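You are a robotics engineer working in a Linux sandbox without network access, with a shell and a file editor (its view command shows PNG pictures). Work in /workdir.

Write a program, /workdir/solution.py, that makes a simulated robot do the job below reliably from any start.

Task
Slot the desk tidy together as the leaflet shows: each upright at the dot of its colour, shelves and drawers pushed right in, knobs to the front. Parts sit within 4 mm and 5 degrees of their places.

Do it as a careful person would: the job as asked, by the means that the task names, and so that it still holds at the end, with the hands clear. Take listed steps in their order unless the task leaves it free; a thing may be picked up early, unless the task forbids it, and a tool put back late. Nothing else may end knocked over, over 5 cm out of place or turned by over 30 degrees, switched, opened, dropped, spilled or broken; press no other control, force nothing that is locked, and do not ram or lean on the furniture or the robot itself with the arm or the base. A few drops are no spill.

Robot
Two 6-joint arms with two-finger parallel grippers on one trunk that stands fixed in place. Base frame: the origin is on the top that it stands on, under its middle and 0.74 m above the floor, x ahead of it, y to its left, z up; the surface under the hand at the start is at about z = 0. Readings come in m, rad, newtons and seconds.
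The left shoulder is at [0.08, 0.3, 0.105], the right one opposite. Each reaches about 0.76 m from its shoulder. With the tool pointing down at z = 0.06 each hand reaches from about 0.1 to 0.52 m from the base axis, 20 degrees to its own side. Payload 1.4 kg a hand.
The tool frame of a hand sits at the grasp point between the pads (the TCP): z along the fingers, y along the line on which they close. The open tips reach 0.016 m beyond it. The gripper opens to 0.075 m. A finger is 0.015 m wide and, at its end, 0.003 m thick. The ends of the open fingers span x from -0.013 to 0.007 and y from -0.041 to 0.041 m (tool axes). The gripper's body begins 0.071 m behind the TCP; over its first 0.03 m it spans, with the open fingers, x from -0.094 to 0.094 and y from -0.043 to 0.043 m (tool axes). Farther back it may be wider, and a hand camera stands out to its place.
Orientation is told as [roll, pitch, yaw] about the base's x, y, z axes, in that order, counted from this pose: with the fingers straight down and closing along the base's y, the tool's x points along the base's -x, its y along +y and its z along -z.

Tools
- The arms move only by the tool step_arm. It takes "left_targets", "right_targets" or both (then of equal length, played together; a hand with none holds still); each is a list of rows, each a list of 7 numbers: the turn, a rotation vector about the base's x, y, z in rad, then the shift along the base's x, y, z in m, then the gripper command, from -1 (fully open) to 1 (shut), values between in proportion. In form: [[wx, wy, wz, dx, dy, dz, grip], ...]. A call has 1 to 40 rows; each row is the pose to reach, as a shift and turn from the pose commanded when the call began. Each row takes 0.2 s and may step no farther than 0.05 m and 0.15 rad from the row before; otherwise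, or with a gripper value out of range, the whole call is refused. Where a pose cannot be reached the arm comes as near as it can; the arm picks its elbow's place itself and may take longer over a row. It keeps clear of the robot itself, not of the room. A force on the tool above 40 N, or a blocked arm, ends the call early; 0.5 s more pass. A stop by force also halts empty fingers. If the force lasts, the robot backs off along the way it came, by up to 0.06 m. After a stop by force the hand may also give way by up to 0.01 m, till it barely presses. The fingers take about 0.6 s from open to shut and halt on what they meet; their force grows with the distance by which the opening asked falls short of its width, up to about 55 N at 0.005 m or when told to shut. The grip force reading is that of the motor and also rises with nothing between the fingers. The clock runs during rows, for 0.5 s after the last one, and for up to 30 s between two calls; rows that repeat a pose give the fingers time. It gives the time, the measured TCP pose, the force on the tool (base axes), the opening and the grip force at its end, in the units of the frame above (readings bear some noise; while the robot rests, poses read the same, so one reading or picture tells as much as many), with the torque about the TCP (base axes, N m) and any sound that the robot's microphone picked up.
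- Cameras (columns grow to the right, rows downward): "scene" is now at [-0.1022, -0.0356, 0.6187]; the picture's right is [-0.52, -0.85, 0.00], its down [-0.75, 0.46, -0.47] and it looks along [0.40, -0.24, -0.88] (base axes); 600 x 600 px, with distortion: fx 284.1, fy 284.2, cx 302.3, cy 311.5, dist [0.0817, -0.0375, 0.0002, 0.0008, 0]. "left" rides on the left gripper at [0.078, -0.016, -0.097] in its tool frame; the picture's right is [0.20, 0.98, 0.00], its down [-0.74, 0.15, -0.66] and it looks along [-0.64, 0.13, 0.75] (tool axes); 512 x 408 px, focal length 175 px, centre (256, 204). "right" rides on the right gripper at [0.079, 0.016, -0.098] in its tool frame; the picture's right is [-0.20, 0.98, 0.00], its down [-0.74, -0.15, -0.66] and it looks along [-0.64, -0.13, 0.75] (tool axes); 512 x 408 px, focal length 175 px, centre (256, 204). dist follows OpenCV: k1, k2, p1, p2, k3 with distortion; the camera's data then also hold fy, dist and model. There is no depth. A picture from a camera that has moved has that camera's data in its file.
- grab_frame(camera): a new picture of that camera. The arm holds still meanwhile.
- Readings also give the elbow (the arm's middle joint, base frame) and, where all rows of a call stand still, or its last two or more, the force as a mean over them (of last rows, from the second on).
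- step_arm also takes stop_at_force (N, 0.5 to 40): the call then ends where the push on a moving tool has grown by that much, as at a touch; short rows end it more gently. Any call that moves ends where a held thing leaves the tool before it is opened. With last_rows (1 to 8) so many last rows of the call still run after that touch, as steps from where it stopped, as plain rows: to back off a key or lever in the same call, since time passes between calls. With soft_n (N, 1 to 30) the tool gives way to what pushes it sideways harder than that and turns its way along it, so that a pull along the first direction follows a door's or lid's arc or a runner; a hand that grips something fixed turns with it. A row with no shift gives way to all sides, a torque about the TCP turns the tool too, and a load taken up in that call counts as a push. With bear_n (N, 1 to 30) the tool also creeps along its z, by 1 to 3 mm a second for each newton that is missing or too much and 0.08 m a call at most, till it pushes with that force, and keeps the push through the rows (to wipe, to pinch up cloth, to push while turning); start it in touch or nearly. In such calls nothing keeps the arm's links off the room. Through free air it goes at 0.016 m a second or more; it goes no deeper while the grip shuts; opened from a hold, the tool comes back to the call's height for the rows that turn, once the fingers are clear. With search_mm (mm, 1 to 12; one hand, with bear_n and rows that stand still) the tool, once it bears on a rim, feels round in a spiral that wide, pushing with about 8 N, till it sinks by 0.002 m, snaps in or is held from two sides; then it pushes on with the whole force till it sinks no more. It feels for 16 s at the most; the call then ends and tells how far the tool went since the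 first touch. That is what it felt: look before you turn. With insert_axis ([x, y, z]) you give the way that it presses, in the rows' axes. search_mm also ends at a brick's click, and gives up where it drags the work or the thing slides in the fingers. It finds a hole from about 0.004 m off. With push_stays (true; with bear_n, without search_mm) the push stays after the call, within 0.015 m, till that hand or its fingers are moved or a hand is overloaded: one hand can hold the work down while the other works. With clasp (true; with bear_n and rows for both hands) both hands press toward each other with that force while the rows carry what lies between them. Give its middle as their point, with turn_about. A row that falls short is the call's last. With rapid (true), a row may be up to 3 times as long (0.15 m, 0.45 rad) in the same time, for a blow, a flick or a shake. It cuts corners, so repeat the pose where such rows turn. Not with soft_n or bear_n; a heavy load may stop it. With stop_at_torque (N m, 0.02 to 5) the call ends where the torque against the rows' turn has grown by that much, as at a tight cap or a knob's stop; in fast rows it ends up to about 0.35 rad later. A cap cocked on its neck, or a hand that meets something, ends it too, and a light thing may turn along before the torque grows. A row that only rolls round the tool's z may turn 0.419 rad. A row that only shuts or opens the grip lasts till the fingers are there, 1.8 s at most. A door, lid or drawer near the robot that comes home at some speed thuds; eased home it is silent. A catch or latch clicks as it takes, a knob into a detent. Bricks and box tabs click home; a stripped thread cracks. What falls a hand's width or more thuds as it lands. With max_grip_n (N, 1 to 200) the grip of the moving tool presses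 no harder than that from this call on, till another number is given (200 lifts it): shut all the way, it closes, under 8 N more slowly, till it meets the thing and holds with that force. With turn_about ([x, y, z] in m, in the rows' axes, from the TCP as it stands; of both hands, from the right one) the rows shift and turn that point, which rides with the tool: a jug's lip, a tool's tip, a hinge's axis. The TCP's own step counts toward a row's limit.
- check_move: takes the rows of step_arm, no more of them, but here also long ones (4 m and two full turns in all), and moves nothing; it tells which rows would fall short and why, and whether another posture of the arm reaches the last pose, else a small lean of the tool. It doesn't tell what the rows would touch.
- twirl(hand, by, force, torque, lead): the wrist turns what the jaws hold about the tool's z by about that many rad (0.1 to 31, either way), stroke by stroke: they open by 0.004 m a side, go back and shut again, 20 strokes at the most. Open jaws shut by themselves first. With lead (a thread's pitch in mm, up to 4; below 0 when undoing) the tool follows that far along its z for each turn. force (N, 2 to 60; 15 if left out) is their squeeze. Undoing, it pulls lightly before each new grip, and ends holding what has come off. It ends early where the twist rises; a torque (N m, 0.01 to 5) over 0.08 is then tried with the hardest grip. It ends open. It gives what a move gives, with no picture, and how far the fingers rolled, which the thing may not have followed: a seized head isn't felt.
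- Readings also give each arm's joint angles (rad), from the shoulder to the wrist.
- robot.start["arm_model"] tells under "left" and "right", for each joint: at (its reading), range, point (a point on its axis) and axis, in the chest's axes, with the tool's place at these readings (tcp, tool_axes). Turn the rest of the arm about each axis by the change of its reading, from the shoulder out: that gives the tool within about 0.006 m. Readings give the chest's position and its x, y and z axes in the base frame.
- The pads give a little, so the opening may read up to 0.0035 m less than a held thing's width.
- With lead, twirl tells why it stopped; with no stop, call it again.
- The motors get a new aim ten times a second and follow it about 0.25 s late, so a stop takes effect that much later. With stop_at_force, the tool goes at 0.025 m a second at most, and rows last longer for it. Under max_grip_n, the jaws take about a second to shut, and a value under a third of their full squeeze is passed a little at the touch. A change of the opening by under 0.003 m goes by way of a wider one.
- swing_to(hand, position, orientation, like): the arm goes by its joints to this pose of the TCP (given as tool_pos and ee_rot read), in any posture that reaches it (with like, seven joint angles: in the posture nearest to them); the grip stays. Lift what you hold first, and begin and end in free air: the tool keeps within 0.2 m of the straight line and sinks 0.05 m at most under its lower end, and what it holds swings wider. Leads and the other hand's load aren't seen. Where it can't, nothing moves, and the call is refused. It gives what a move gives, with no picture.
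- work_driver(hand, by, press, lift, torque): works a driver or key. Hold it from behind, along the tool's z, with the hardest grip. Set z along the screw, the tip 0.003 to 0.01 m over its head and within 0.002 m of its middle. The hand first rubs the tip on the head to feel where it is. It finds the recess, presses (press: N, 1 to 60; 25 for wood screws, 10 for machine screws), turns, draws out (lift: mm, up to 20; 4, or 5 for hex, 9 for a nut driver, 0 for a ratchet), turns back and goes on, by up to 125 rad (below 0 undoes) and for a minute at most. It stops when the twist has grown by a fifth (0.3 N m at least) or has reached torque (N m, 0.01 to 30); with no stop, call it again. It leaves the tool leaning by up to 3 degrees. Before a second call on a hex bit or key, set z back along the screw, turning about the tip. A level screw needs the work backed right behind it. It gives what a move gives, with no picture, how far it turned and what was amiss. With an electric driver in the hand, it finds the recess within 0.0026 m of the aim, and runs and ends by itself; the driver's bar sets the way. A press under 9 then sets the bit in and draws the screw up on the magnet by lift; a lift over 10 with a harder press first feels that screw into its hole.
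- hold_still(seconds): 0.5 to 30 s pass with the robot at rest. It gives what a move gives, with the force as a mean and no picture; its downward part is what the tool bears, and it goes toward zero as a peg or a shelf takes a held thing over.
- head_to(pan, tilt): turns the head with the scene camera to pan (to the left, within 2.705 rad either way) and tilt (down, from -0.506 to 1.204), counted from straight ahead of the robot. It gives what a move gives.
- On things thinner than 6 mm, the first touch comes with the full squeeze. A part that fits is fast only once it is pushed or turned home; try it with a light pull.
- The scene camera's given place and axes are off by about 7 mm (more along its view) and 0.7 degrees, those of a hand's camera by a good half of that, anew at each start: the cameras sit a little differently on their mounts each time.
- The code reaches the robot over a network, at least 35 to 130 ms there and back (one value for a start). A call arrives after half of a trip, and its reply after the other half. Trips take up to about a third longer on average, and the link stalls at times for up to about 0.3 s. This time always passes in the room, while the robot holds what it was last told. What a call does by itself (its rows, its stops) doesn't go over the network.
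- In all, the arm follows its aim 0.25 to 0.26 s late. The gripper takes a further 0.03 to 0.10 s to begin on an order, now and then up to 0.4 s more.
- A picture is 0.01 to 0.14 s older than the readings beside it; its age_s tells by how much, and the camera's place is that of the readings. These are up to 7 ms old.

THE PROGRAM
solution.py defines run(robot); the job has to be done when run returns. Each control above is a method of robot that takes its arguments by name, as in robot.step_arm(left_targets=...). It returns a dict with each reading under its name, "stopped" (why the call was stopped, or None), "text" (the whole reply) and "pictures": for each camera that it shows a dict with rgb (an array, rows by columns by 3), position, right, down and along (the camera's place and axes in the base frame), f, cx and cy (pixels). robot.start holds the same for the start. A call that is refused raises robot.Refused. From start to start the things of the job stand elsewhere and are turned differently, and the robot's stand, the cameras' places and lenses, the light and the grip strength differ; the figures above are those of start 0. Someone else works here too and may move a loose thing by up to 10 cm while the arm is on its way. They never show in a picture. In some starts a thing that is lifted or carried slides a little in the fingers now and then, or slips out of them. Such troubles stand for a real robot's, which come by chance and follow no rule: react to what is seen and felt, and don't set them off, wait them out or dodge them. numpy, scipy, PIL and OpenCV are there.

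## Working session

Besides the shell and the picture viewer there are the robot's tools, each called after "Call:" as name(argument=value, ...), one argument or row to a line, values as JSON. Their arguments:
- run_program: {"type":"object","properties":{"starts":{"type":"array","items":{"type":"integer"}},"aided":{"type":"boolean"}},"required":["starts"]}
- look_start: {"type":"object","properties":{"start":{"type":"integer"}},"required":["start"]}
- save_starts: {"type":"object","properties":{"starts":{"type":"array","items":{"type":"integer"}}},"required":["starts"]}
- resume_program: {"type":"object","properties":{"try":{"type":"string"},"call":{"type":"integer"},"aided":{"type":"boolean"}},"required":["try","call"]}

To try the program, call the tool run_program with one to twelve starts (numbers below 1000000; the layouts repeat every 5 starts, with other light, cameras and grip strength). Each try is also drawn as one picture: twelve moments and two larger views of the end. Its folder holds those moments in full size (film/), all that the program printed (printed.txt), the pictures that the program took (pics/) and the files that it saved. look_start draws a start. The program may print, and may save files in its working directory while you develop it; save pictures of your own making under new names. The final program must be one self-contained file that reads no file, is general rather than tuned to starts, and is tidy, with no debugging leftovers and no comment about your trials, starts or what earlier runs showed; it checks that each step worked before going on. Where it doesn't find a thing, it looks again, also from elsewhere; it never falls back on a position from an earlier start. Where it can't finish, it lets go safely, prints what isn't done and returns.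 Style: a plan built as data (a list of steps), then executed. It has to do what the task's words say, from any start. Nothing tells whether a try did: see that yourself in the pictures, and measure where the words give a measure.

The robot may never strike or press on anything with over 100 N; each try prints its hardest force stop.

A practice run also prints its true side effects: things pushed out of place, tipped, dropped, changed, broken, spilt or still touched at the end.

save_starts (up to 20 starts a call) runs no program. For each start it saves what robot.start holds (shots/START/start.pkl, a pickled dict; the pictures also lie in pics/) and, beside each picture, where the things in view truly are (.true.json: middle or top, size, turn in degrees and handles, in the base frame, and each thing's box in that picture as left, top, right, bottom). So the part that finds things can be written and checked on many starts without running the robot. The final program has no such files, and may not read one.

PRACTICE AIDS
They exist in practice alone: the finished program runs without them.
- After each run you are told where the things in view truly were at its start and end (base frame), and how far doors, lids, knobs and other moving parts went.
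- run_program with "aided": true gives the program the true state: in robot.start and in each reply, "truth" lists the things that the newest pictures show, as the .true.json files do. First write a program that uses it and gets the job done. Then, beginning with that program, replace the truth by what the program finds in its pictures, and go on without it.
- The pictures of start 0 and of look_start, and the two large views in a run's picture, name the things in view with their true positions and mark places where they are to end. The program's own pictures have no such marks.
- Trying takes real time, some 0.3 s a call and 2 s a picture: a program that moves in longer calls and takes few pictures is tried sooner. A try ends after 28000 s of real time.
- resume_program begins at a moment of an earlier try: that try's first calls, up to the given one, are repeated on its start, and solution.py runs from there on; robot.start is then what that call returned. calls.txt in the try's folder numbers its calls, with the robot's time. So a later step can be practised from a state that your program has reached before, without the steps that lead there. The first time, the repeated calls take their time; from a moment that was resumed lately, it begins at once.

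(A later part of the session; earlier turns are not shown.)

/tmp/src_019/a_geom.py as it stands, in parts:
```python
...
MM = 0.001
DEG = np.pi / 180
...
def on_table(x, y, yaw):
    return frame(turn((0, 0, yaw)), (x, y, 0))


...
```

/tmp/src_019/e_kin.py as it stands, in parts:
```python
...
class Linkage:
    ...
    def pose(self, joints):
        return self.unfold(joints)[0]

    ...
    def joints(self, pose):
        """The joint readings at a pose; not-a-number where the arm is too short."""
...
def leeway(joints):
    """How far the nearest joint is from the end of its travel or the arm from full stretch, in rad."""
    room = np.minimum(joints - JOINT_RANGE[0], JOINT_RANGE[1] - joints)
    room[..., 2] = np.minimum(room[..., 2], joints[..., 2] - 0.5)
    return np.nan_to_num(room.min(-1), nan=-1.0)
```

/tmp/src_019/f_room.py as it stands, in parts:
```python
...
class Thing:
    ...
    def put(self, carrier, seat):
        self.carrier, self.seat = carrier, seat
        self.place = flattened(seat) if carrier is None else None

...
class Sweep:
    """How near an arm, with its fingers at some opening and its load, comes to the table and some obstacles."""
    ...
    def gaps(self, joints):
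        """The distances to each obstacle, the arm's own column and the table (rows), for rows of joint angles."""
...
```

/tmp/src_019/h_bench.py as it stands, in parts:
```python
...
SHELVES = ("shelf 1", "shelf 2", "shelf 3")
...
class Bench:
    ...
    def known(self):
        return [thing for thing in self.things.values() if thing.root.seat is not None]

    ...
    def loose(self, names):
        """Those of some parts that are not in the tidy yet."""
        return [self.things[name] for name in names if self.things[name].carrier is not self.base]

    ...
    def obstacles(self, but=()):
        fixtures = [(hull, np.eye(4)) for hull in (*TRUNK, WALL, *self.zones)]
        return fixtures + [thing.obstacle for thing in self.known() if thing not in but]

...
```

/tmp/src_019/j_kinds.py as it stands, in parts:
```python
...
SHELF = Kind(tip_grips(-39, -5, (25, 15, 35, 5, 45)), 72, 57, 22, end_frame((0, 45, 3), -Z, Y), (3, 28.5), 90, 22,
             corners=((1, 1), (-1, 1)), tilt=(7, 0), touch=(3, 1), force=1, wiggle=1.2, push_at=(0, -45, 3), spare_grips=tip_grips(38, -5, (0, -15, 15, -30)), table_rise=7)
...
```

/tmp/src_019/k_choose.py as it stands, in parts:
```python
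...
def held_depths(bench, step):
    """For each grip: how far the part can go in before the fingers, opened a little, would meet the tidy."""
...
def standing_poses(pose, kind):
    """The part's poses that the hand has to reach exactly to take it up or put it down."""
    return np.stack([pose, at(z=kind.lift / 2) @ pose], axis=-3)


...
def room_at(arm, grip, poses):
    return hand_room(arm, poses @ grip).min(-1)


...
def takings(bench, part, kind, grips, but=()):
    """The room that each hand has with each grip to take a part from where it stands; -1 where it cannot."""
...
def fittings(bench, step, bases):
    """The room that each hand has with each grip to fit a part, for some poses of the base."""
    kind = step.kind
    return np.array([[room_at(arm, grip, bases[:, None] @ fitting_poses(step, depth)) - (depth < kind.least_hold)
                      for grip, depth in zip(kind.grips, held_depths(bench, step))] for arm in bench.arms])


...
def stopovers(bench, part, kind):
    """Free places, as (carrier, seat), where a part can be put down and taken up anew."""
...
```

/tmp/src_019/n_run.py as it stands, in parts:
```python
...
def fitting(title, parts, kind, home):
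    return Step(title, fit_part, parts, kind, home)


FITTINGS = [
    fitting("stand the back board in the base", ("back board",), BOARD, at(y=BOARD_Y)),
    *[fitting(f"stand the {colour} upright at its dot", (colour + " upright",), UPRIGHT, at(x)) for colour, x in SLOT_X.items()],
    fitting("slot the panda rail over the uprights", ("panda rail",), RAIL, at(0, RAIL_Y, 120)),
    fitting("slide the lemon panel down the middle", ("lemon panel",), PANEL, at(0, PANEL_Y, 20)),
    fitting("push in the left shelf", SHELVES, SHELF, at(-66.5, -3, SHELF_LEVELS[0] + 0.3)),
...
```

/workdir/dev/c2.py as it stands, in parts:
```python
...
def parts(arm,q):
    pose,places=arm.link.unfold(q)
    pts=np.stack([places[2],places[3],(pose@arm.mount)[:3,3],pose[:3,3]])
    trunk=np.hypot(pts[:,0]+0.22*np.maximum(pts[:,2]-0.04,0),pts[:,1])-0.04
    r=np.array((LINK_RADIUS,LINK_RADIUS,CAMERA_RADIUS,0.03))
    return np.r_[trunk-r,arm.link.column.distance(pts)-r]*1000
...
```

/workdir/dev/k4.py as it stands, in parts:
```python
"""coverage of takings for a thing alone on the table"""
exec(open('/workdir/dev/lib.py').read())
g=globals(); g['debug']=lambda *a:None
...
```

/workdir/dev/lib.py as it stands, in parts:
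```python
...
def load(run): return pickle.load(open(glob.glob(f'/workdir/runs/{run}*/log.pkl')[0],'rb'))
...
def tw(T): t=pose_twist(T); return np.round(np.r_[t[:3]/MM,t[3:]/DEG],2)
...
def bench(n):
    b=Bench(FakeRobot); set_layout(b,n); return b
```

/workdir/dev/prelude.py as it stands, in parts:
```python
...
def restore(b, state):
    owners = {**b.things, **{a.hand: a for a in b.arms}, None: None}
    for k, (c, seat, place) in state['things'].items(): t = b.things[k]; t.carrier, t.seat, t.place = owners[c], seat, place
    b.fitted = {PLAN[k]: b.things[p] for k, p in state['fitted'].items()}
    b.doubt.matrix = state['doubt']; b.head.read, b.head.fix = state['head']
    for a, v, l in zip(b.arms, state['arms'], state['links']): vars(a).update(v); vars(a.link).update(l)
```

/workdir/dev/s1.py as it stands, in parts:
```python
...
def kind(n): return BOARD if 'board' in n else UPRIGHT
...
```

View /workdir/runs/019_start25/film.png

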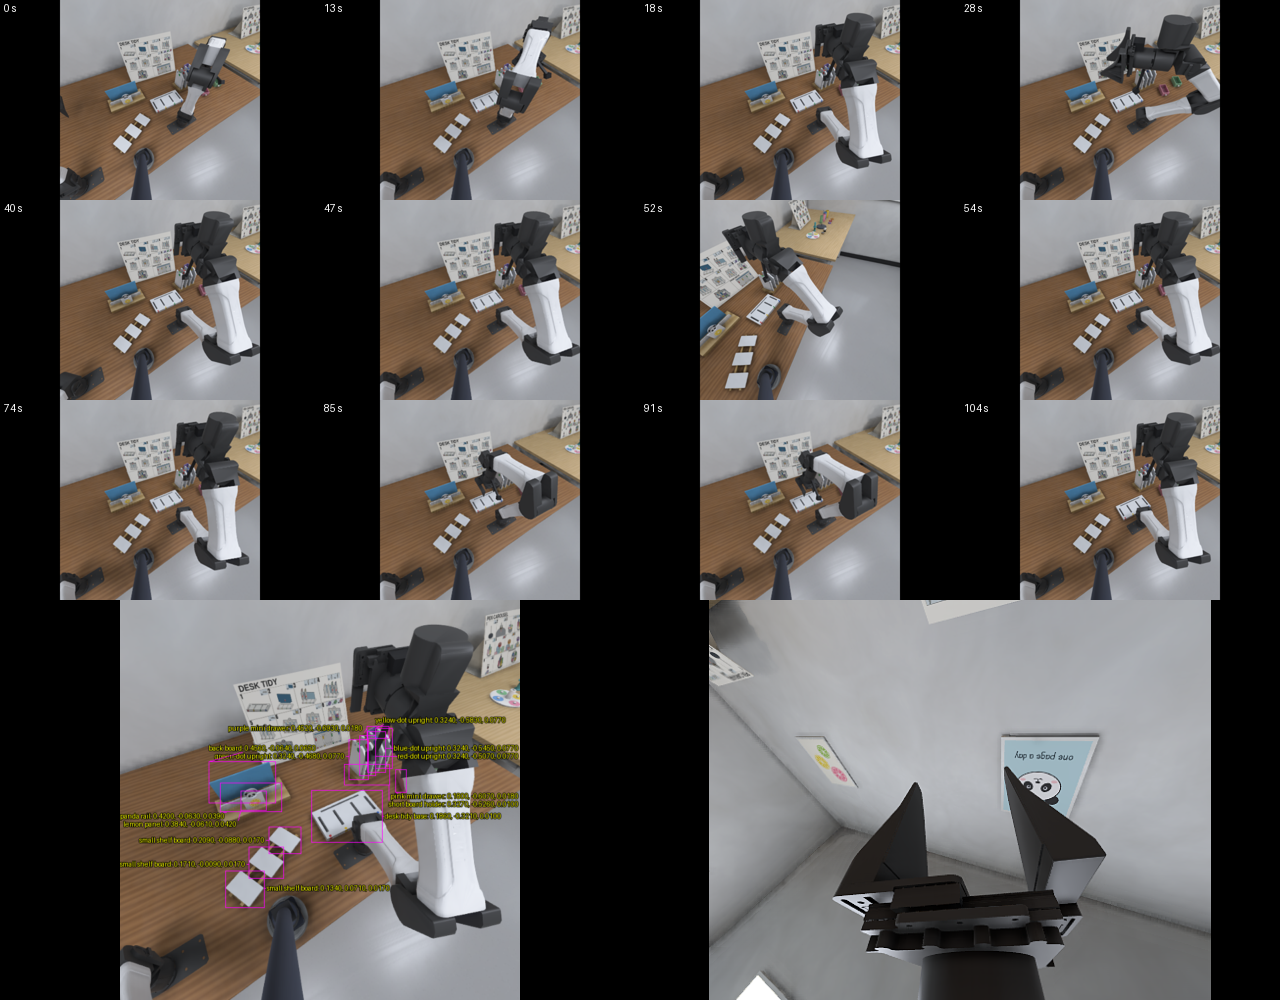

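```bash
cd /workdir; cat > /tmp/k6.py <<'EOF'
exec(open('/workdir/dev/lib.py').read())
g=globals(); g['debug']=lambda *a:None
b=bench(1); restore(b,pickle.load(open('/workdir/runs/019_start16/state1.pkl','rb')))
b.base.put(None,on_table(.31,.11,-75*DEG))
a=b.arms[0]; print(a.link.offsets/DEG,a.link.foot)
G=[*SHELF.grips,*SHELF.spare_grips]
for n in SHELVES:
    p=b.things[n]; poses=standing_poses(p.pose,SHELF)
    print(n,tw(p.pose)[[0,1,5]])
    print('  room ',np.array([room_at(a,g_,poses) for g_ in G]).round(2))
    print('  leeway',np.array([leeway(a.link.joints(poses@g_)).min() for g_ in G]).round(2))
    for g_ in G:
        sw=Sweep(a,b.obstacles([p]),SHELF.opening*MM); gp=sw.gaps(a.link.joints(poses@g_)).min(1)
        names=['trunk','trunk','wall','zone']+[t.name for t in b.known() if t is not p]+['own','table']
        print('     ',names[gp.argmin()],round(gp.min()*1000,1),end='')
    print()
EOF
python3 /tmp/k6.py; grep -h "offsets" runs/019_start*/debug.txt | grep -v "seen \[ *-\?0\. *-\?0\. *-\?0\. " >/dev/null; for s in runs/018_start* runs/019_start*; do python3 - "$s" <<'EOF'
import sys,pickle,glob,numpy as np
f=sorted(glob.glob(sys.argv[1]+'/state*.pkl'),key=lambda s:int(s.split('state')[-1][:-4]))
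if f:
    s=pickle.load(open(f[-1],'rb')); print(sys.argv[1][5:],s['number'],*[np.round(np.degrees(l['offsets']),1) for l in s['links']])
EOF
done
```

```text
[ 0.47 -0.42 -0.47 -1.64 -1.51 -3.08] [0.05 0.3  0.1 ]
shelf 1 [159.62 464.01 -69.23]
  room  [-0.01  0.02 -0.03  0.04 -0.04  0.18  0.28  0.13  0.13]
  leeway [0.41 0.49 0.34 0.54 0.29 0.54 0.34 0.66 0.13]
      shelf rest 5.3      shelf rest 4.2      own 6.6      shelf rest 3.3      own 4.3      shelf rest 5.0      shelf rest 5.2      shelf rest 3.6      shelf rest 5.8
shelf 2 [190.83 381.73 -69.23]
  room  [-0.3  -0.25 -0.28 -0.18 -0.26  0.04  0.18 -0.08  0.14]
  leeway [0.3  0.39 0.23 0.48 0.08 0.54 0.34 0.57 0.14]
      own -72.1      own -63.2      own -75.7      own -47.0      own -70.0      shelf rest 5.0      lemon panel -2.8      own -11.6      lemon panel -2.7
shelf 3 [222.04 299.45 -69.23]
  room  [ 0.   -0.01 -0.01 -0.03 -0.07  0.14  0.28  0.06  0.14]
  leeway [0.34 0.42 0.26 0.51 0.21 0.54 0.34 0.6  0.14]
      own -13.9      own -10.0      own -25.9      own -8.5      own -45.3      shelf rest 5.0      lemon panel -1.5      shelf rest 3.6      back board -7.6
019_start16 1 [ 0.5 -0.4 -0.5 -1.6 -1.5 -3.1] [ 0.9  0.5 -0.3  5.7 -0.3 -5.4]
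019_start17 16 [ 0.   0.3 -0.6  0.3 -0.3 -3.1] [ 0.4  0.3 -0.4  3.3  1.4 -1.1]
019_start18 16 [ 0.2  0.6 -1.1  1.3  0.4  0.4] [ 0.2  0.7 -0.2  1.5 -0.6 -0.2]
019_start19 16 [ 0.2  0.   1.1  0.4  0.4 -1.7] [ 0.2  0.3  0.2  0.1  1.4 -0.9]
019_start22 16 [-0.2  0.1 -0.1 -0.1 -0.1 -2.9] [ 0.8  0.4 -0.5  3.4  1.7 -1.2]
019_start23 7 [ 0.1  0.3 -0.9  0.9  0.6 -0.3] [-0.2  0.5 -0.6  1.8 -0.7 -0.7]
019_start24 16 [ 0.  -0.   0.4  0.9  0.6 -1.5] [ 0.1  0.3  0.3  0.2  1.3 -0.9]
019_start25 1 [-0.   0.4  0.4  1.3 -1.7  2. ] [ 0.3 -0.3 -0.2  1.  -1.2 -2.5]
019_start50 3 [ 0.7 -0.1  0.3  0.8  1.   2.8] [-0.4  0.5  0.   0.4 -0.9 -3. ]Traceback (most recent call last):
  File "<stdin>", line 4, in <module>
KeyError: 'links'
Traceback (most recent call last):
  File "<stdin>", line 4, in <module>
KeyError: 'links'
Traceback (most recent call last):
  File "<stdin>", line 4, in <module>
KeyError: 'links'
Traceback (most recent call last):
  File "<stdin>", line 4, in <module>
KeyError: 'links'
Traceback (most recent call last):
  File "<stdin>", line 4, in <module>
KeyError: 'links'
```

```bash
cd /workdir; cat > /tmp/k6.py <<'EOF'
exec(open('/workdir/dev/lib.py').read())
g=globals(); g['debug']=lambda *a:None
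b=bench(1); restore(b,pickle.load(open('/workdir/runs/019_start16/state1.pkl','rb')))
b.base.put(None,on_table(.31,.11,-75*DEG))
for st in FITTINGS[:8]: b.things[st.parts[0]].put(b.base,st.home)
step=FITTINGS[8]; kind=SHELF; fitting=fittings(b,step,b.base.pose[None]); print('fitting',fitting[...,0].round(2), held_depths(b,step))
for part in b.loose(step.parts):
    places=stopovers(b,part,kind); grips=[*kind.grips,*kind.spare_grips]
    poses=np.array([c.pose@s for c,s in places]); print(part.name,takings(b,part,kind,grips).round(2))
    there=np.array([[room_at(arm,grip,standing_poses(poses,kind)) for grip in grips] for arm in b.arms])
    for i,(c,s) in enumerate(places): print('  ',c.name,tw(s)[0],there[0,:,i].round(2),there[1,:5,i].round(2))
EOF
python3 /tmp/k6.py
```

```text
fitting [[ 0.22  0.27  0.18 -0.67  0.15]
 [ 0.09  0.15  0.03 -0.77 -0.  ]] [58, 42, 68, 20, 76]
shelf 2 [[-1.   -1.   -1.   -1.   -1.    0.04  0.18 -1.    0.14]
 [-1.   -1.   -1.   -1.   -1.   -1.   -1.   -1.   -1.  ]]
   shelf rest -88.0 [-0.01  0.02 -0.03  0.04 -0.04  0.18  0.28  0.13  0.13] [-1. -1. -1. -1. -1.]
   shelf rest 0.0 [-0.3  -0.25 -0.28 -0.18 -0.26  0.04  0.18 -0.08  0.14] [-1. -1. -1. -1. -1.]
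   long holder -45.0 [ 0.32  0.36  0.28  0.41  0.26  0.36 -0.    0.58 -1.  ] [-1. -1. -1. -1. -1.]
   long holder 0.0 [ 0.19  0.24  0.16  0.29  0.14  0.39  0.03  0.49 -0.4 ] [-1. -1. -1. -1. -1.]
   long holder 45.0 [ 0.13  0.18  0.08  0.25  0.06  0.4   0.05  0.49 -0.34] [-1. -1. -1. -1. -1.]
   short holder -45.0 [ 0.12  0.17  0.05  0.19 -0.07  0.14  0.02  0.21 -0.2 ] [0.35 0.43 0.25 0.46 0.2 ]
   short holder 0.0 [-1. -1. -1. -1. -1. -1. -1. -1. -1.] [0.25 0.26 0.18 0.32 0.07]
   short holder 45.0 [-1. -1. -1. -1. -1. -1. -1. -1. -1.] [0.14 0.19 0.1  0.25 0.08]
shelf 3 [[-1.   -1.   -1.   -1.   -1.    0.14  0.28  0.06  0.14]
 [-1.   -1.   -1.   -1.   -1.   -1.   -1.   -1.   -1.  ]]
   shelf rest -88.0 [-0.01  0.02 -0.03  0.04 -0.04  0.18  0.28  0.13  0.13] [-1. -1. -1. -1. -1.]
   shelf rest 88.0 [ 0.   -0.01 -0.01 -0.03 -0.07  0.14  0.28  0.06  0.14] [-1. -1. -1. -1. -1.]
   long holder -45.0 [ 0.32  0.36  0.28  0.41  0.26  0.36 -0.    0.58 -1.  ] [-1. -1. -1. -1. -1.]
   long holder 0.0 [ 0.19  0.24  0.16  0.29  0.14  0.39  0.03  0.49 -0.4 ] [-1. -1. -1. -1. -1.]
   long holder 45.0 [ 0.13  0.18  0.08  0.25  0.06  0.4   0.05  0.49 -0.34] [-1. -1. -1. -1. -1.]
   short holder -45.0 [ 0.12  0.17  0.05  0.19 -0.07  0.14  0.02  0.21 -0.2 ] [0.35 0.43 0.25 0.46 0.2 ]
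   short holder 0.0 [-1. -1. -1. -1. -1. -1. -1. -1. -1.] [0.25 0.26 0.18 0.32 0.07]
   short holder 45.0 [-1. -1. -1. -1. -1. -1. -1. -1. -1.] [0.14 0.19 0.1  0.25 0.08]
```

```bash
cd /workdir; wc -l src/*.py; cat dev/build.sh dev/stubs.sh; cat dev/e4.py dev/prelude.py
```

```text
   104 src/a_geom.py
   194 src/b_shape.py
    93 src/c_parts.py
   328 src/d_vision.py
   119 src/e_kin.py
   182 src/f_room.py
   199 src/g_arm.py
   290 src/h_bench.py
    56 src/i_survey.py
    96 src/j_kinds.py
   273 src/k_choose.py
   149 src/l_handle.py
   300 src/m_tuck.py
    87 src/n_run.py
  2470 total
#!/bin/bash
cd /workdir; cat src/[a-y]_*.py dev/prelude.py "$@" > solution.py
#!/bin/bash
cd /workdir/dev
echo "${STARTS:-0 6 2 3 4}" | tr ' ' '\n' | OMP_NUM_THREADS=1 OPENBLAS_NUM_THREADS=1 xargs -P2 -I{} sh -c "python3 stub.py {} $* > /tmp/s{}.txt 2>&1"
for n in ${STARTS:-0 6 2 3 4}; do echo "--- $n: poses tried $(grep -c 'base pose' /tmp/s$n.txt)"; grep "base pose" /tmp/s$n.txt | tail -1 | cut -c1-170; grep -E "Stopped|cpu|Error|File|together|route failed" /tmp/s$n.txt | cut -c1-150 | tail -5; done
PEEK = False
def peek(t, tag, play=None):
    a = t.hold.arm; F = t.mouth[:3, :3].T @ a.force * t.signs; m = t.measured; seen = ''
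    if PEEK and play != 0:
        with supposing(t.bench):
            view = a.look(); b = t.bench; r = b.base
            fit = Fit(view, b.group(r, r.pose), freedom(view.pose, 2, 0.6), b.strangers(r), 8)
            r.seat = fit.motion @ r.pose
            refit_held(b, t.hold, view); seen = t.measured
    debug(f'  > {tag:8s}', m, 'F', F.round(1), 'seen', seen)
_run = run
def run(robot):
    try: _run(robot)
    finally: save_log()
def peek_push(b, a, step, depth): debug('  > nudge', round(depth, 1), ((b.base.pose @ step.mouth)[:3, :3].T @ a.force).round(1))
import pickle, sys
np.set_printoptions(precision=2, suppress=True, linewidth=170)
LOG = []
def tw(T):
    t = pose_twist(T); return np.round(np.r_[t[:3] / MM, t[3:] / DEG], 2)
NOW = [0]
DEBUG = open('debug.txt', 'w', buffering=1) if __name__ != '__main__' and 'STUB' not in globals() else None
np.set_printoptions(legacy='1.25')
def debug(*a): print(f'{NOW[0]:6.1f}', *a, file=DEBUG)
NAMES = {}
def keep(tag, view, bodies, others, fit=None):
    if not hasattr(view, 'kept'): view.kept = cv2.imencode('.jpg', view.rgb.round().astype(np.uint8), [cv2.IMWRITE_JPEG_QUALITY, 96])[1]
    LOG.append(dict(tag=tag, t=NOW[0], rgb=view.kept, focal=view.focal, centre=view.centre, dist=view.dist, read=view.read, pose=view.pose.copy(), blind=np.packbits(view.blind),
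        bodies=[(NAMES.get(id(s)), p) for s, p in bodies], others=[(NAMES.get(id(s)), p) for s, p in others], motion=None if fit is None else fit.motion, quality=None if fit is None else fit.quality))
TRACE = []
def trace(a):
    r = a.reply; h = a.hand; NOW[0] = r['t']
    if r['stopped'] or 'reach' in r['text'] or 'sound' in r['text'] or 'heard' in r['text']: debug('NOTE', r['stopped'], [l for l in r['text'].split('\n') if not l.startswith(('left_', 'right_', 'chest', 'head', 't:'))])
    TRACE.append(dict(hand=h, t=r['t'], aim=a.aim.copy(), reading=a.joints.copy(), way=a.way.copy(), force=a.force.copy(), torque=np.array(r[h + '_torque']), q=np.array(r[h + '_joint angles']), pos=np.array(r[h+'_tool_pos']), text=r['text'][-300:]))
def which_layout(robot):
    L = robot.start.get('truth', [dict(name='desk tidy base', centre=(0.247, 0.114))])
    while isinstance(L, dict): L = L.get('things') or L.get('scene') or sum((v if isinstance(v, list) else [] for v in L.values()), [])
    c = [t['centre'] for t in L if t['name'] == 'desk tidy base'][0]
    return int(np.argmin([np.hypot(c[0] - x, c[1] - y) for x, y, _ in LAYOUTS['base']]))
def save_log():
    pickle.dump(TRACE, open('trace.pkl', 'wb'))
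    pickle.dump(LOG, open('log.pkl', 'wb'))
TRUE = {'desk tidy base': 'base', 'long board holder': 'long holder', 'short board holder': 'short holder', 'desk tidy leaflet': 'leaflet',
        'pink mini drawer': 'pink drawer', 'green mini drawer': 'mint drawer', 'purple mini drawer': 'purple drawer'}
LAYOUTS = {'base': [(0.257,-0.309,-95),(0.297,0.102,-74),(0.248,0.089,-84),(0.247,0.114,-91),(0.259,0.105,-112)],
 'long holder': [(0.42,-0.063,-93),(0.387,0.402,-89),(0.416,0.364,-94),(0.421,0.387,-90),(0.386,0.404,-75)],
 'short holder': [(0.327,-0.526,-90),(0.318,-0.13,-65),(0.2,-0.143,-88),(0.235,-0.119,-73),(0.146,-0.13,-68)],
 'shelf rest': [(0.171,-0.009,-65),(0.194,0.38,-69),(0.24,0.366,-85),(0.223,0.405,-77),(0.192,0.385,-101)],
 'pink drawer': [(0.18,-0.607,-117),(0.205,-0.274,-92),(0.224,-0.276,-92),(0.22,-0.269,-87),(0.237,-0.275,-94)],
 'mint drawer': [(0.194,-0.76,-120),(0.276,-0.393,-54),(0.199,-0.367,-89),(0.197,-0.368,-118),(0.254,-0.379,-55)],
 'purple drawer': [(0.452,-0.693,-85),(0.416,-0.303,-103),(0.362,-0.252,-83),(0.405,-0.18,-102),(0.48,-0.176,-73)]}
def set_layout(b, n):
    T = b.things
    NAMES.update({id(t.shape): k for k, t in T.items()})
    for k, v in LAYOUTS.items():
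        T[k].put(None, on_table(v[n][0], v[n][1], v[n][2] * DEG) @ shift(y=0.006 * ('drawer' in k)))
    for c, x in (('green', -57), ('red', -19), ('blue', 19), ('yellow', 57)): T[c + ' upright'].put(T['short holder'], shift(x * MM))
_kit = unpacked_kit
def unpacked_kit():
    things = _kit(); NAMES.update({id(t.shape): k for k, t in things.items()}); return things

def checkpoint(b, number):
    if 'STUB' in globals(): return ''
    name = lambda c: None if c is None else getattr(c, 'name', None) or c.hand
    state = dict(number=number, t=NOW[0], things={k: (name(t.carrier), t.seat, t.place) for k, t in b.things.items()}, fitted={PLAN.index(s): p.name for s, p in b.fitted.items()}, doubt=b.doubt.matrix, head=(b.head.read, b.head.fix),
                 arms=[{k: v for k, v in vars(a).items() if k not in ('robot', 'link', 'told', 'reply')} for a in b.arms], links=[vars(a.link) for a in b.arms])
    pickle.dump(state, open(f'state{number}.pkl', 'wb')); return ''
def restore(b, state):
    owners = {**b.things, **{a.hand: a for a in b.arms}, None: None}
    for k, (c, seat, place) in state['things'].items(): t = b.things[k]; t.carrier, t.seat, t.place = owners[c], seat, place
    b.fitted = {PLAN[k]: b.things[p] for k, p in state['fitted'].items()}
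    b.doubt.matrix = state['doubt']; b.head.read, b.head.fix = state['head']
    for a, v, l in zip(b.arms, state['arms'], state['links']): vars(a).update(v); vars(a.link).update(l)
```

```bash
cd /workdir; cat src/a_geom.py src/b_shape.py src/c_parts.py
```

```text
from contextlib import contextmanager, suppress
from dataclasses import dataclass, replace
from functools import cache, cached_property, partial
from itertools import cycle, islice, permutations, product

import cv2
import numpy as np
from scipy.spatial import ConvexHull
from scipy.spatial.transform import Rotation

MM = 0.001
DEG = np.pi / 180
HANDS = ("left", "right")
X, Y, Z = np.eye(3)


# ---------------------------------------------------------------- poses

def turn(vector):
    """Rotation matrix of a rotation vector."""
    return cv2.Rodrigues(np.array(vector, float))[0]


def turn_vector(matrix):
    """Rotation vector of a rotation matrix."""
    return Rotation.from_matrix(matrix[:3, :3]).as_rotvec()


def frame(rotation=None, origin=(0, 0, 0)):
    pose = np.eye(4)
    if rotation is not None:
        pose[:3, :3] = rotation
    pose[:3, 3] = origin
    return pose


def shift(x=0.0, y=0.0, z=0.0):
    return frame(None, (x, y, z))


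def spin(x=0.0, y=0.0, z=0.0):
    return frame(turn((x, y, z)))


def inverse(pose):
    return frame(pose[:3, :3].T, -pose[:3, :3].T @ pose[:3, 3])


def apply(pose, points):
    return np.asarray(points) @ pose[:3, :3].T + pose[:3, 3]


def twist_pose(twist):
    """Pose of six numbers: shift, then rotation vector."""
    return frame(turn(twist[3:]), twist[:3])


def pose_twist(pose):
    return np.r_[pose[:3, 3], turn_vector(pose)]


def at(x=0.0, y=0.0, z=0.0):
    """A shift given in mm."""
    return shift(x * MM, y * MM, z * MM)


def on_table(x, y, yaw):
    return frame(turn((0, 0, yaw)), (x, y, 0))


def heading(pose):
    return np.arctan2(pose[1, 0], pose[0, 0])


def flattened(pose):
    return on_table(*pose[:2, 3], heading(pose))


def apart(first, last):
    """How far two poses are from each other, with a turn counted as the way of a point 0.1 m out."""
    return norm(last[:3, 3] - first[:3, 3]) + 0.1 * norm(turn_vector(inverse(first) @ last))


def between(first, last, share):
    """The pose a share of the way along the straight line from first to last."""
    rotation = turn(share * turn_vector(last[:3, :3] @ first[:3, :3].T)) @ first[:3, :3]
    return frame(rotation, first[:3, 3] + share * (last[:3, 3] - first[:3, 3]))


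def grid(*axes):
    """All combinations of the values of some axes, one to a row."""
    return np.stack(np.meshgrid(*axes, indexing="ij"), axis=-1).reshape(-1, len(axes))


def norm(vectors):
    return np.linalg.norm(vectors, axis=-1)


def cross(a, b):
    return np.stack([a[..., 1] * b[..., 2] - a[..., 2] * b[..., 1],
                     a[..., 2] * b[..., 0] - a[..., 0] * b[..., 2],
                     a[..., 0] * b[..., 1] - a[..., 1] * b[..., 0]], axis=-1)


# ---------------------------------------------------------------- solid models

PAINTS = {
    "white": (200, 200, 198), "table": (132, 97, 67), "pine": (170, 142, 98), "board": (83, 130, 160),
    "red": (192, 80, 77), "yellow": (205, 172, 77), "green": (82, 146, 94), "blue": (70, 100, 166),
    "pink": (185, 114, 128), "mint": (116, 160, 120), "purple": (130, 110, 162)}
PAINT_INDEX = {name: index for index, name in enumerate(PAINTS)}
PAINT_RGB = np.array(list(PAINTS.values()), float)


class Prism:
    """An outline (mm) drawn out along one axis; the outline's coordinates are the other two axes."""

    def __init__(self, outline, axis, low, high, paint="white"):
        outline = np.array(outline, float) * MM
        following = np.roll(outline, -1, axis=0)
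        if np.sum(outline[:, 0] * following[:, 1] - outline[:, 1] * following[:, 0]) < 0:
            outline = outline[::-1]
        self.corner = outline
        self.side = np.roll(outline, -1, axis=0) - outline
        self.outward = self.side[:, ::-1] * (1, -1) / norm(self.side)[:, None]
        self.axis, self.plane = axis, [k for k in range(3) if k != axis]
        self.low, self.high = sorted((low * MM, high * MM))
        self.paint = PAINT_INDEX[paint]
        self.bounds = np.array([self.lift(outline.min(0), self.low), self.lift(outline.max(0), self.high)])

    def lift(self, flat, level):
        points = np.zeros(np.shape(flat)[:-1] + (3,))
        points[..., self.plane] = flat
        points[..., self.axis] = level
        return points

    def encloses(self, flat):
        above = flat[:, 1:] - self.corner[:, 1]
        spans = (above < 0) != (above < self.side[:, 1])
        edge = self.corner[:, 0] + above * self.side[:, 0] / (self.side[:, 1] + 1e-12)
        return np.sum(spans & (flat[:, :1] < edge), axis=1) % 2 == 1

    def contains(self, points):
        level = points[:, self.axis]
        return (level > self.low) & (level < self.high) & self.encloses(points[:, self.plane])

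    def cast(self, eye, rays):
        """Ray parameter of the first hit (inf for none) and the normal there."""
        reach, normal = np.full(len(rays), np.inf), np.zeros((len(rays), 3))
        slabs = (self.bounds[:, None] - eye) / (rays + 1e-12)
        near = np.flatnonzero(np.maximum(slabs.min(0).max(1), 0) <= slabs.max(0).min(1))
        if len(near) == 0:
            return reach, normal
        flat, rise, start = rays[near][:, self.plane], rays[near, self.axis] + 1e-12, eye[self.plane]
        facing = flat @ self.outward.T
        t = np.sum((self.corner - start) * self.outward, axis=1) / np.minimum(facing, -1e-12)
        along = (t * (flat @ self.side.T) + np.sum((start - self.corner) * self.side, axis=1))
        level = eye[self.axis] + t * rise[:, None]
        t[(facing >= 0) | (t < 0) | (along < 0) | (along > np.sum(self.side ** 2, axis=1))
          | (level < self.low) | (level > self.high)] = np.inf
        wall = t.min(1)
        cap = (np.where(rise > 0, self.low, self.high) - eye[self.axis]) / rise
        cap[(cap < 0) | ~self.encloses(start + cap[:, None] * flat)] = np.inf
        reach[near] = np.minimum(wall, cap)
        normal[near] = np.where((cap < wall)[:, None], self.lift(0 * flat, -np.sign(rise)),
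                                self.lift(self.outward[t.argmin(1)], 0))
        return reach, normal

    def edges(self):
        for level in (self.low, self.high):
            yield from zip(self.lift(self.corner, level), self.lift(self.corner + self.side, level))
        sharp = self.corner[np.sum(self.outward * np.roll(self.outward, 1, axis=0), axis=1) < 0.8]
        yield from zip(self.lift(sharp, self.low), self.lift(sharp, self.high))


def rectangle(u0, u1, v0, v1):
    return [(u0, v0), (u1, v0), (u1, v1), (u0, v1)]


def circle(u, v, radius, sides=12):
    angle = (np.arange(sides) + 0.5) * 2 * np.pi / sides
    radius = radius * 2 / (1 + np.cos(np.pi / sides))
    return np.c_[u + radius * np.cos(angle), v + radius * np.sin(angle)]


def mirrored(half):
    """A whole outline from its right half."""
    return list(half) + [(-u, v) for u, v in reversed(half) if u]


def band(outline, axis, low, high):
    """The piece of an outline that lies between two levels of one coordinate."""
    outline = list(np.array(outline, float))
    for level, sign in ((low, 1), (high, -1)):
        kept = []
        for first, last in zip(outline, outline[1:] + outline[:1]):
            a, b = sign * (first[axis] - level), sign * (last[axis] - level)
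            kept += [first] * int(a >= 0) + ([first + (last - first) * a / (a - b)] if a * b < 0 else [])
        outline = kept
    return outline


def block(x0, x1, y0, y1, z0, z1, paint="white"):
    return Prism(rectangle(x0, x1, y0, y1), 2, z0, z1, paint)


def spot(outline, axis, level, paint):
    return Prism(outline, axis, level - 0.03, level + 0.03, paint)


class Hull:
    """The convex wrapping of some corners."""

    def __init__(self, corners):
        wrap = ConvexHull(corners)
        self.corners, self.facets = corners[wrap.vertices], corners[wrap.simplices]
        self.planes = np.unique(wrap.equations.round(5), axis=0)
        self.bounds = np.array([corners.min(0), corners.max(0)])

    def distance(self, points):
        return (points @ self.planes[:, :3].T + self.planes[:, 3]).max(-1)

    @cache
    def dots(self, spacing):
        """The corners, and points strewn over the surface."""
        share = np.array([(i, j, 24 - i - j) for i in range(25) for j in range(25 - i)]) / 24
        points = np.r_[self.corners, (share @ self.facets).reshape(-1, 3)]
        first = np.unique(np.floor(points / spacing + 0.37), axis=0, return_index=True)[1]
        return points[np.union1d(first, np.arange(len(self.corners)))]


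class Shape:
    """Prisms and thin painted marks on them, with points strung along all their real edges."""

    SPACING = 2.5 * MM

    def __init__(self, solids, marks=()):
        self.solids, self.prisms = list(solids), list(solids) + list(marks)
        points, tangents = self.string(edge for solid in self.solids for edge in solid.edges())
        real = self.is_crease(points, tangents)
        points, tangents = points[real], tangents[real]
        for mark in marks:
            level = (mark.low + mark.high) / 2
            rim = self.string(zip(mark.lift(mark.corner, level), mark.lift(mark.corner + mark.side, level)))
            points, tangents = np.r_[points, rim[0]], np.r_[tangents, rim[1]]
        unique = np.sort(np.unique(np.round(points / (0.6 * MM)), axis=0, return_index=True)[1])
        self.points, self.tangents = points[unique], tangents[unique]
        self.hull = Hull(np.concatenate([solid.lift(solid.corner, level) for solid in self.solids
                                         for level in (solid.low, solid.high)]))
        self.bounds, self.middle = self.hull.bounds, self.hull.bounds.mean(0)

    def string(self, edges):
        points, tangents = [], []
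        for first, last in edges:
            length = norm(last - first)
            count = max(1, round(length / self.SPACING))
            points.append(first + np.outer((np.arange(count) + 0.5) / count, last - first))
            tangents.append(np.tile((last - first) / length, (count, 1)))
        return np.concatenate(points), np.concatenate(tangents)

    def contains(self, points):
        return np.any([solid.contains(points) for solid in self.solids], axis=0)

    def is_crease(self, points, tangents):
        first = cross(tangents, np.array([0.36, 0.48, 0.8]))
        first /= norm(first)[:, None]
        second = cross(tangents, first)
        filled = sum(self.contains(points + 0.1 * MM * (np.cos(angle) * first + np.sin(angle) * second))
                     .astype(int) for angle in (np.arange(12) + 0.3) * np.pi / 6)
        return (filled > 0) & (filled < 12) & (filled != 6)


class Wires(Shape):
    """Bare lines (mm) that hide nothing."""

    def __init__(self, lines):
        lines = [np.array(line, float) * MM for line in lines]
        self.points, self.tangents = self.string(edge for line in lines for edge in zip(line, line[1:]))
        self.prisms, self.bounds = [], np.zeros((2, 3))


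def cast(bodies, eye, rays):
    """First hits of rays on (shape, pose) pairs: ray parameter, normal, paint and the body's index."""
    reach, normal = np.full(len(rays), np.inf), np.zeros((len(rays), 3))
    paint, owner = np.full(len(rays), -1), np.full(len(rays), -1)
    for index, (shape, pose) in enumerate(bodies):
        local_eye, local = apply(inverse(pose), eye), rays @ pose[:3, :3]
        slabs = (shape.bounds[:, None] + [[[-MM]], [[MM]]] - local_eye) / (local + 1e-12)
        near = np.flatnonzero(np.maximum(slabs.min(0).max(1), 0) <= slabs.max(0).min(1))
        for prism in shape.prisms if len(near) else ():
            t, n = prism.cast(local_eye, local[near])
            closer = t < reach[near]
            hit = near[closer]
            reach[hit], normal[hit] = t[closer], n[closer] @ pose[:3, :3].T
            paint[hit], owner[hit] = prism.paint, index
    return reach, normal, paint, owner


# ---------------------------------------------------------------- the kit, in mm
# Each part's own frame is turned as it stands in the tidy: x to the right, y to the back, z up.

SLOT_X = {"red": -96.5, "yellow": -36.5, "green": 36.5, "blue": 96.5}
SHELF_LEVELS = (57.5, 102.0)
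PANEL_Y, RAIL_Y, BOARD_Y = -39.3, 25.0, 45.3


def base_shape():
    edges = [-111] + [x + side for x in SLOT_X.values() for side in (-4.75, 4.75)] + [111]
    solids = [block(-105, 105, -50, 50, 0, 5), block(-111, 111, -58, -36.2, 0, 20),
              block(-111, 111, 30.2, 42.1, 0, 20), block(-111, 111, 48.6, 58, 0, 20),
              block(-111, -80.2, 42.1, 48.6, 0, 20), block(80.2, 111, 42.1, 48.6, 0, 20)]
    solids += [block(left, right, -36.2, 30.2, 0, 20) for left, right in zip(edges[::2], edges[1::2])]
    return Shape(solids, [spot(circle(x, -52.6, 4.3), 2, 20, colour) for colour, x in SLOT_X.items()])


def upright_shape(colour, left, right):
    """left and right tell the grooves of each face: "panel", or the number of shelves."""
    profile = [(-36, 7), (-35, 6), (29, 6), (30, 7), (30, 20), (42, 20), (42, 148), (28.3, 148), (28.3, 134), (21.7, 134),
               (21.7, 148), (0, 148), (-16, 142.5), (-48, 117), (-48, 20), (-36, 20)]
    solids = [Prism(profile, 0, -1.5, 1.5)]
    for side, grooves in ((-1, left), (1, right)):
        if grooves == "panel":
            axis, cuts = 0, [PANEL_Y - 3.3, PANEL_Y + 3.3]
        else:
            axis, cuts = 1, [level + rise for level in SHELF_LEVELS[:grooves] for rise in (0, 6.6)]
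        cuts = [-200] + cuts + [200]
        solids += [Prism(band(profile, axis, low, high), 0, 1.5 * side, 4.5 * side)
                   for low, high in zip(cuts[::2], cuts[1::2])]
    marks = [spot(circle(3, 130, 8.5), 0, side, colour) for side in (-4.5, 4.5)]
    return Shape(solids, marks + [spot(rectangle(-3.8, 3.8, 0.5, 18), 2, 148, colour)])


def board_shape():
    return Shape([Prism(mirrored([(80, 6), (80, 20), (101, 20), (101, 124)]), 1, -3, 3, "board")])


def rail_shape():
    notch = [(-7.2, 0), (-4.8, 5), (-4.8, 14), (4.8, 14), (4.8, 5), (7.2, 0)]
    outline = [(SLOT_X[colour] + x, z) for colour in ("green", "blue") for x, z in notch]
    outline += [(111, 0), (111, 34), (105, 40)]
    outline += [(26 * np.cos(a), 41 + 26 * np.sin(a)) for a in np.linspace(-0.04, 1.4, 6)]
    return Shape([Prism(mirrored(outline), 1, -3, 3)])


def panel_shape():
    outline = mirrored([(33, 0), (35, 2), (35, 74), (16, 74), (13.5, 68), (7.5, 63.3), (0, 62)])
    return Shape([Prism(outline, 1, -3, 3)], [spot(circle(0, 35, 20, 16), 1, -3, "yellow")])


def shelf_shape():
    return Shape([Prism(mirrored([(26.5, -45), (28.5, -43), (28.5, 43), (26.5, 45)]), 2, 0, 6)])


def drawer_shape(paint):
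    solids = [block(-24.5, 24.5, -44, 44, 0, 3, paint), Prism(circle(0, 18, 6.5, 10), 1, -56, -51),
              Prism(circle(0, 18, 3.5, 8), 1, -51, -44)]
    for side in (-1, 1):
        solids += [block(*sorted((21.5 * side, 24.5 * side)), -44, 44, 0, 35, paint),
                   block(-24.5, 24.5, *sorted((41 * side, 44 * side)), 0, 35, paint)]
    return Shape(solids)


def rest_shape():
    return Shape([block(-125, 125, y - 5, y + 5, 0, 14, "pine") for y in (-22, 22)])


# ---------------------------------------------------------------- the gripper, in mm in the tool's frame

def finger_lines(hand, opening):
    """The edges of the two fingers that stand out in the hand's own camera."""
    lines = []
    for near, (bend, top) in ((True, ((25.2, -53.8), -61.5)), (False, ((22.9, -48.5), -68))):
        outer = [(5.9, 2.7, 15), (5.9, 7.5, -11.7), (5.9, *bend), (5.9, bend[0], top)]
        outer += [(-24, bend[0], top)] * near
        side = -1 if near == (hand == "left") else 1
        lines += [[(x, side * (y + opening / MM / 2), z) for x, y, z in line]
                  for line in (outer, [(-5.3, -0.5, 14.9), (-48.4, 2.1, -32.2)])]
    return lines


def gripper_lumps(opening):
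    """Corners of convex lumps that together cover the fingers and the gripper's body."""
    cuts = [(-6, 0, 3, 16), (-30, 1, 7.6, -12), (-66, 3, 25, -50), (-90, 4, 25.5, -68)]
    lumps = []
    for side in (-1, 1):
        rings = [[(x, side * (y + opening / MM / 2), z) for x in (6, back) for y in (inner, outer)]
                 for back, inner, outer, z in cuts]
        lumps += [lower + upper for lower, upper in zip(rings, rings[1:])]
    lumps.append([(x, y, z) for x in (6, -94) for y in (-48, 48) for z in (-63, -100)])
    lumps.append([(x, y, z) for x in (-14, -74) for y in (-30, 30) for z in (-100, -165)])
    return np.array(lumps) * MM
```

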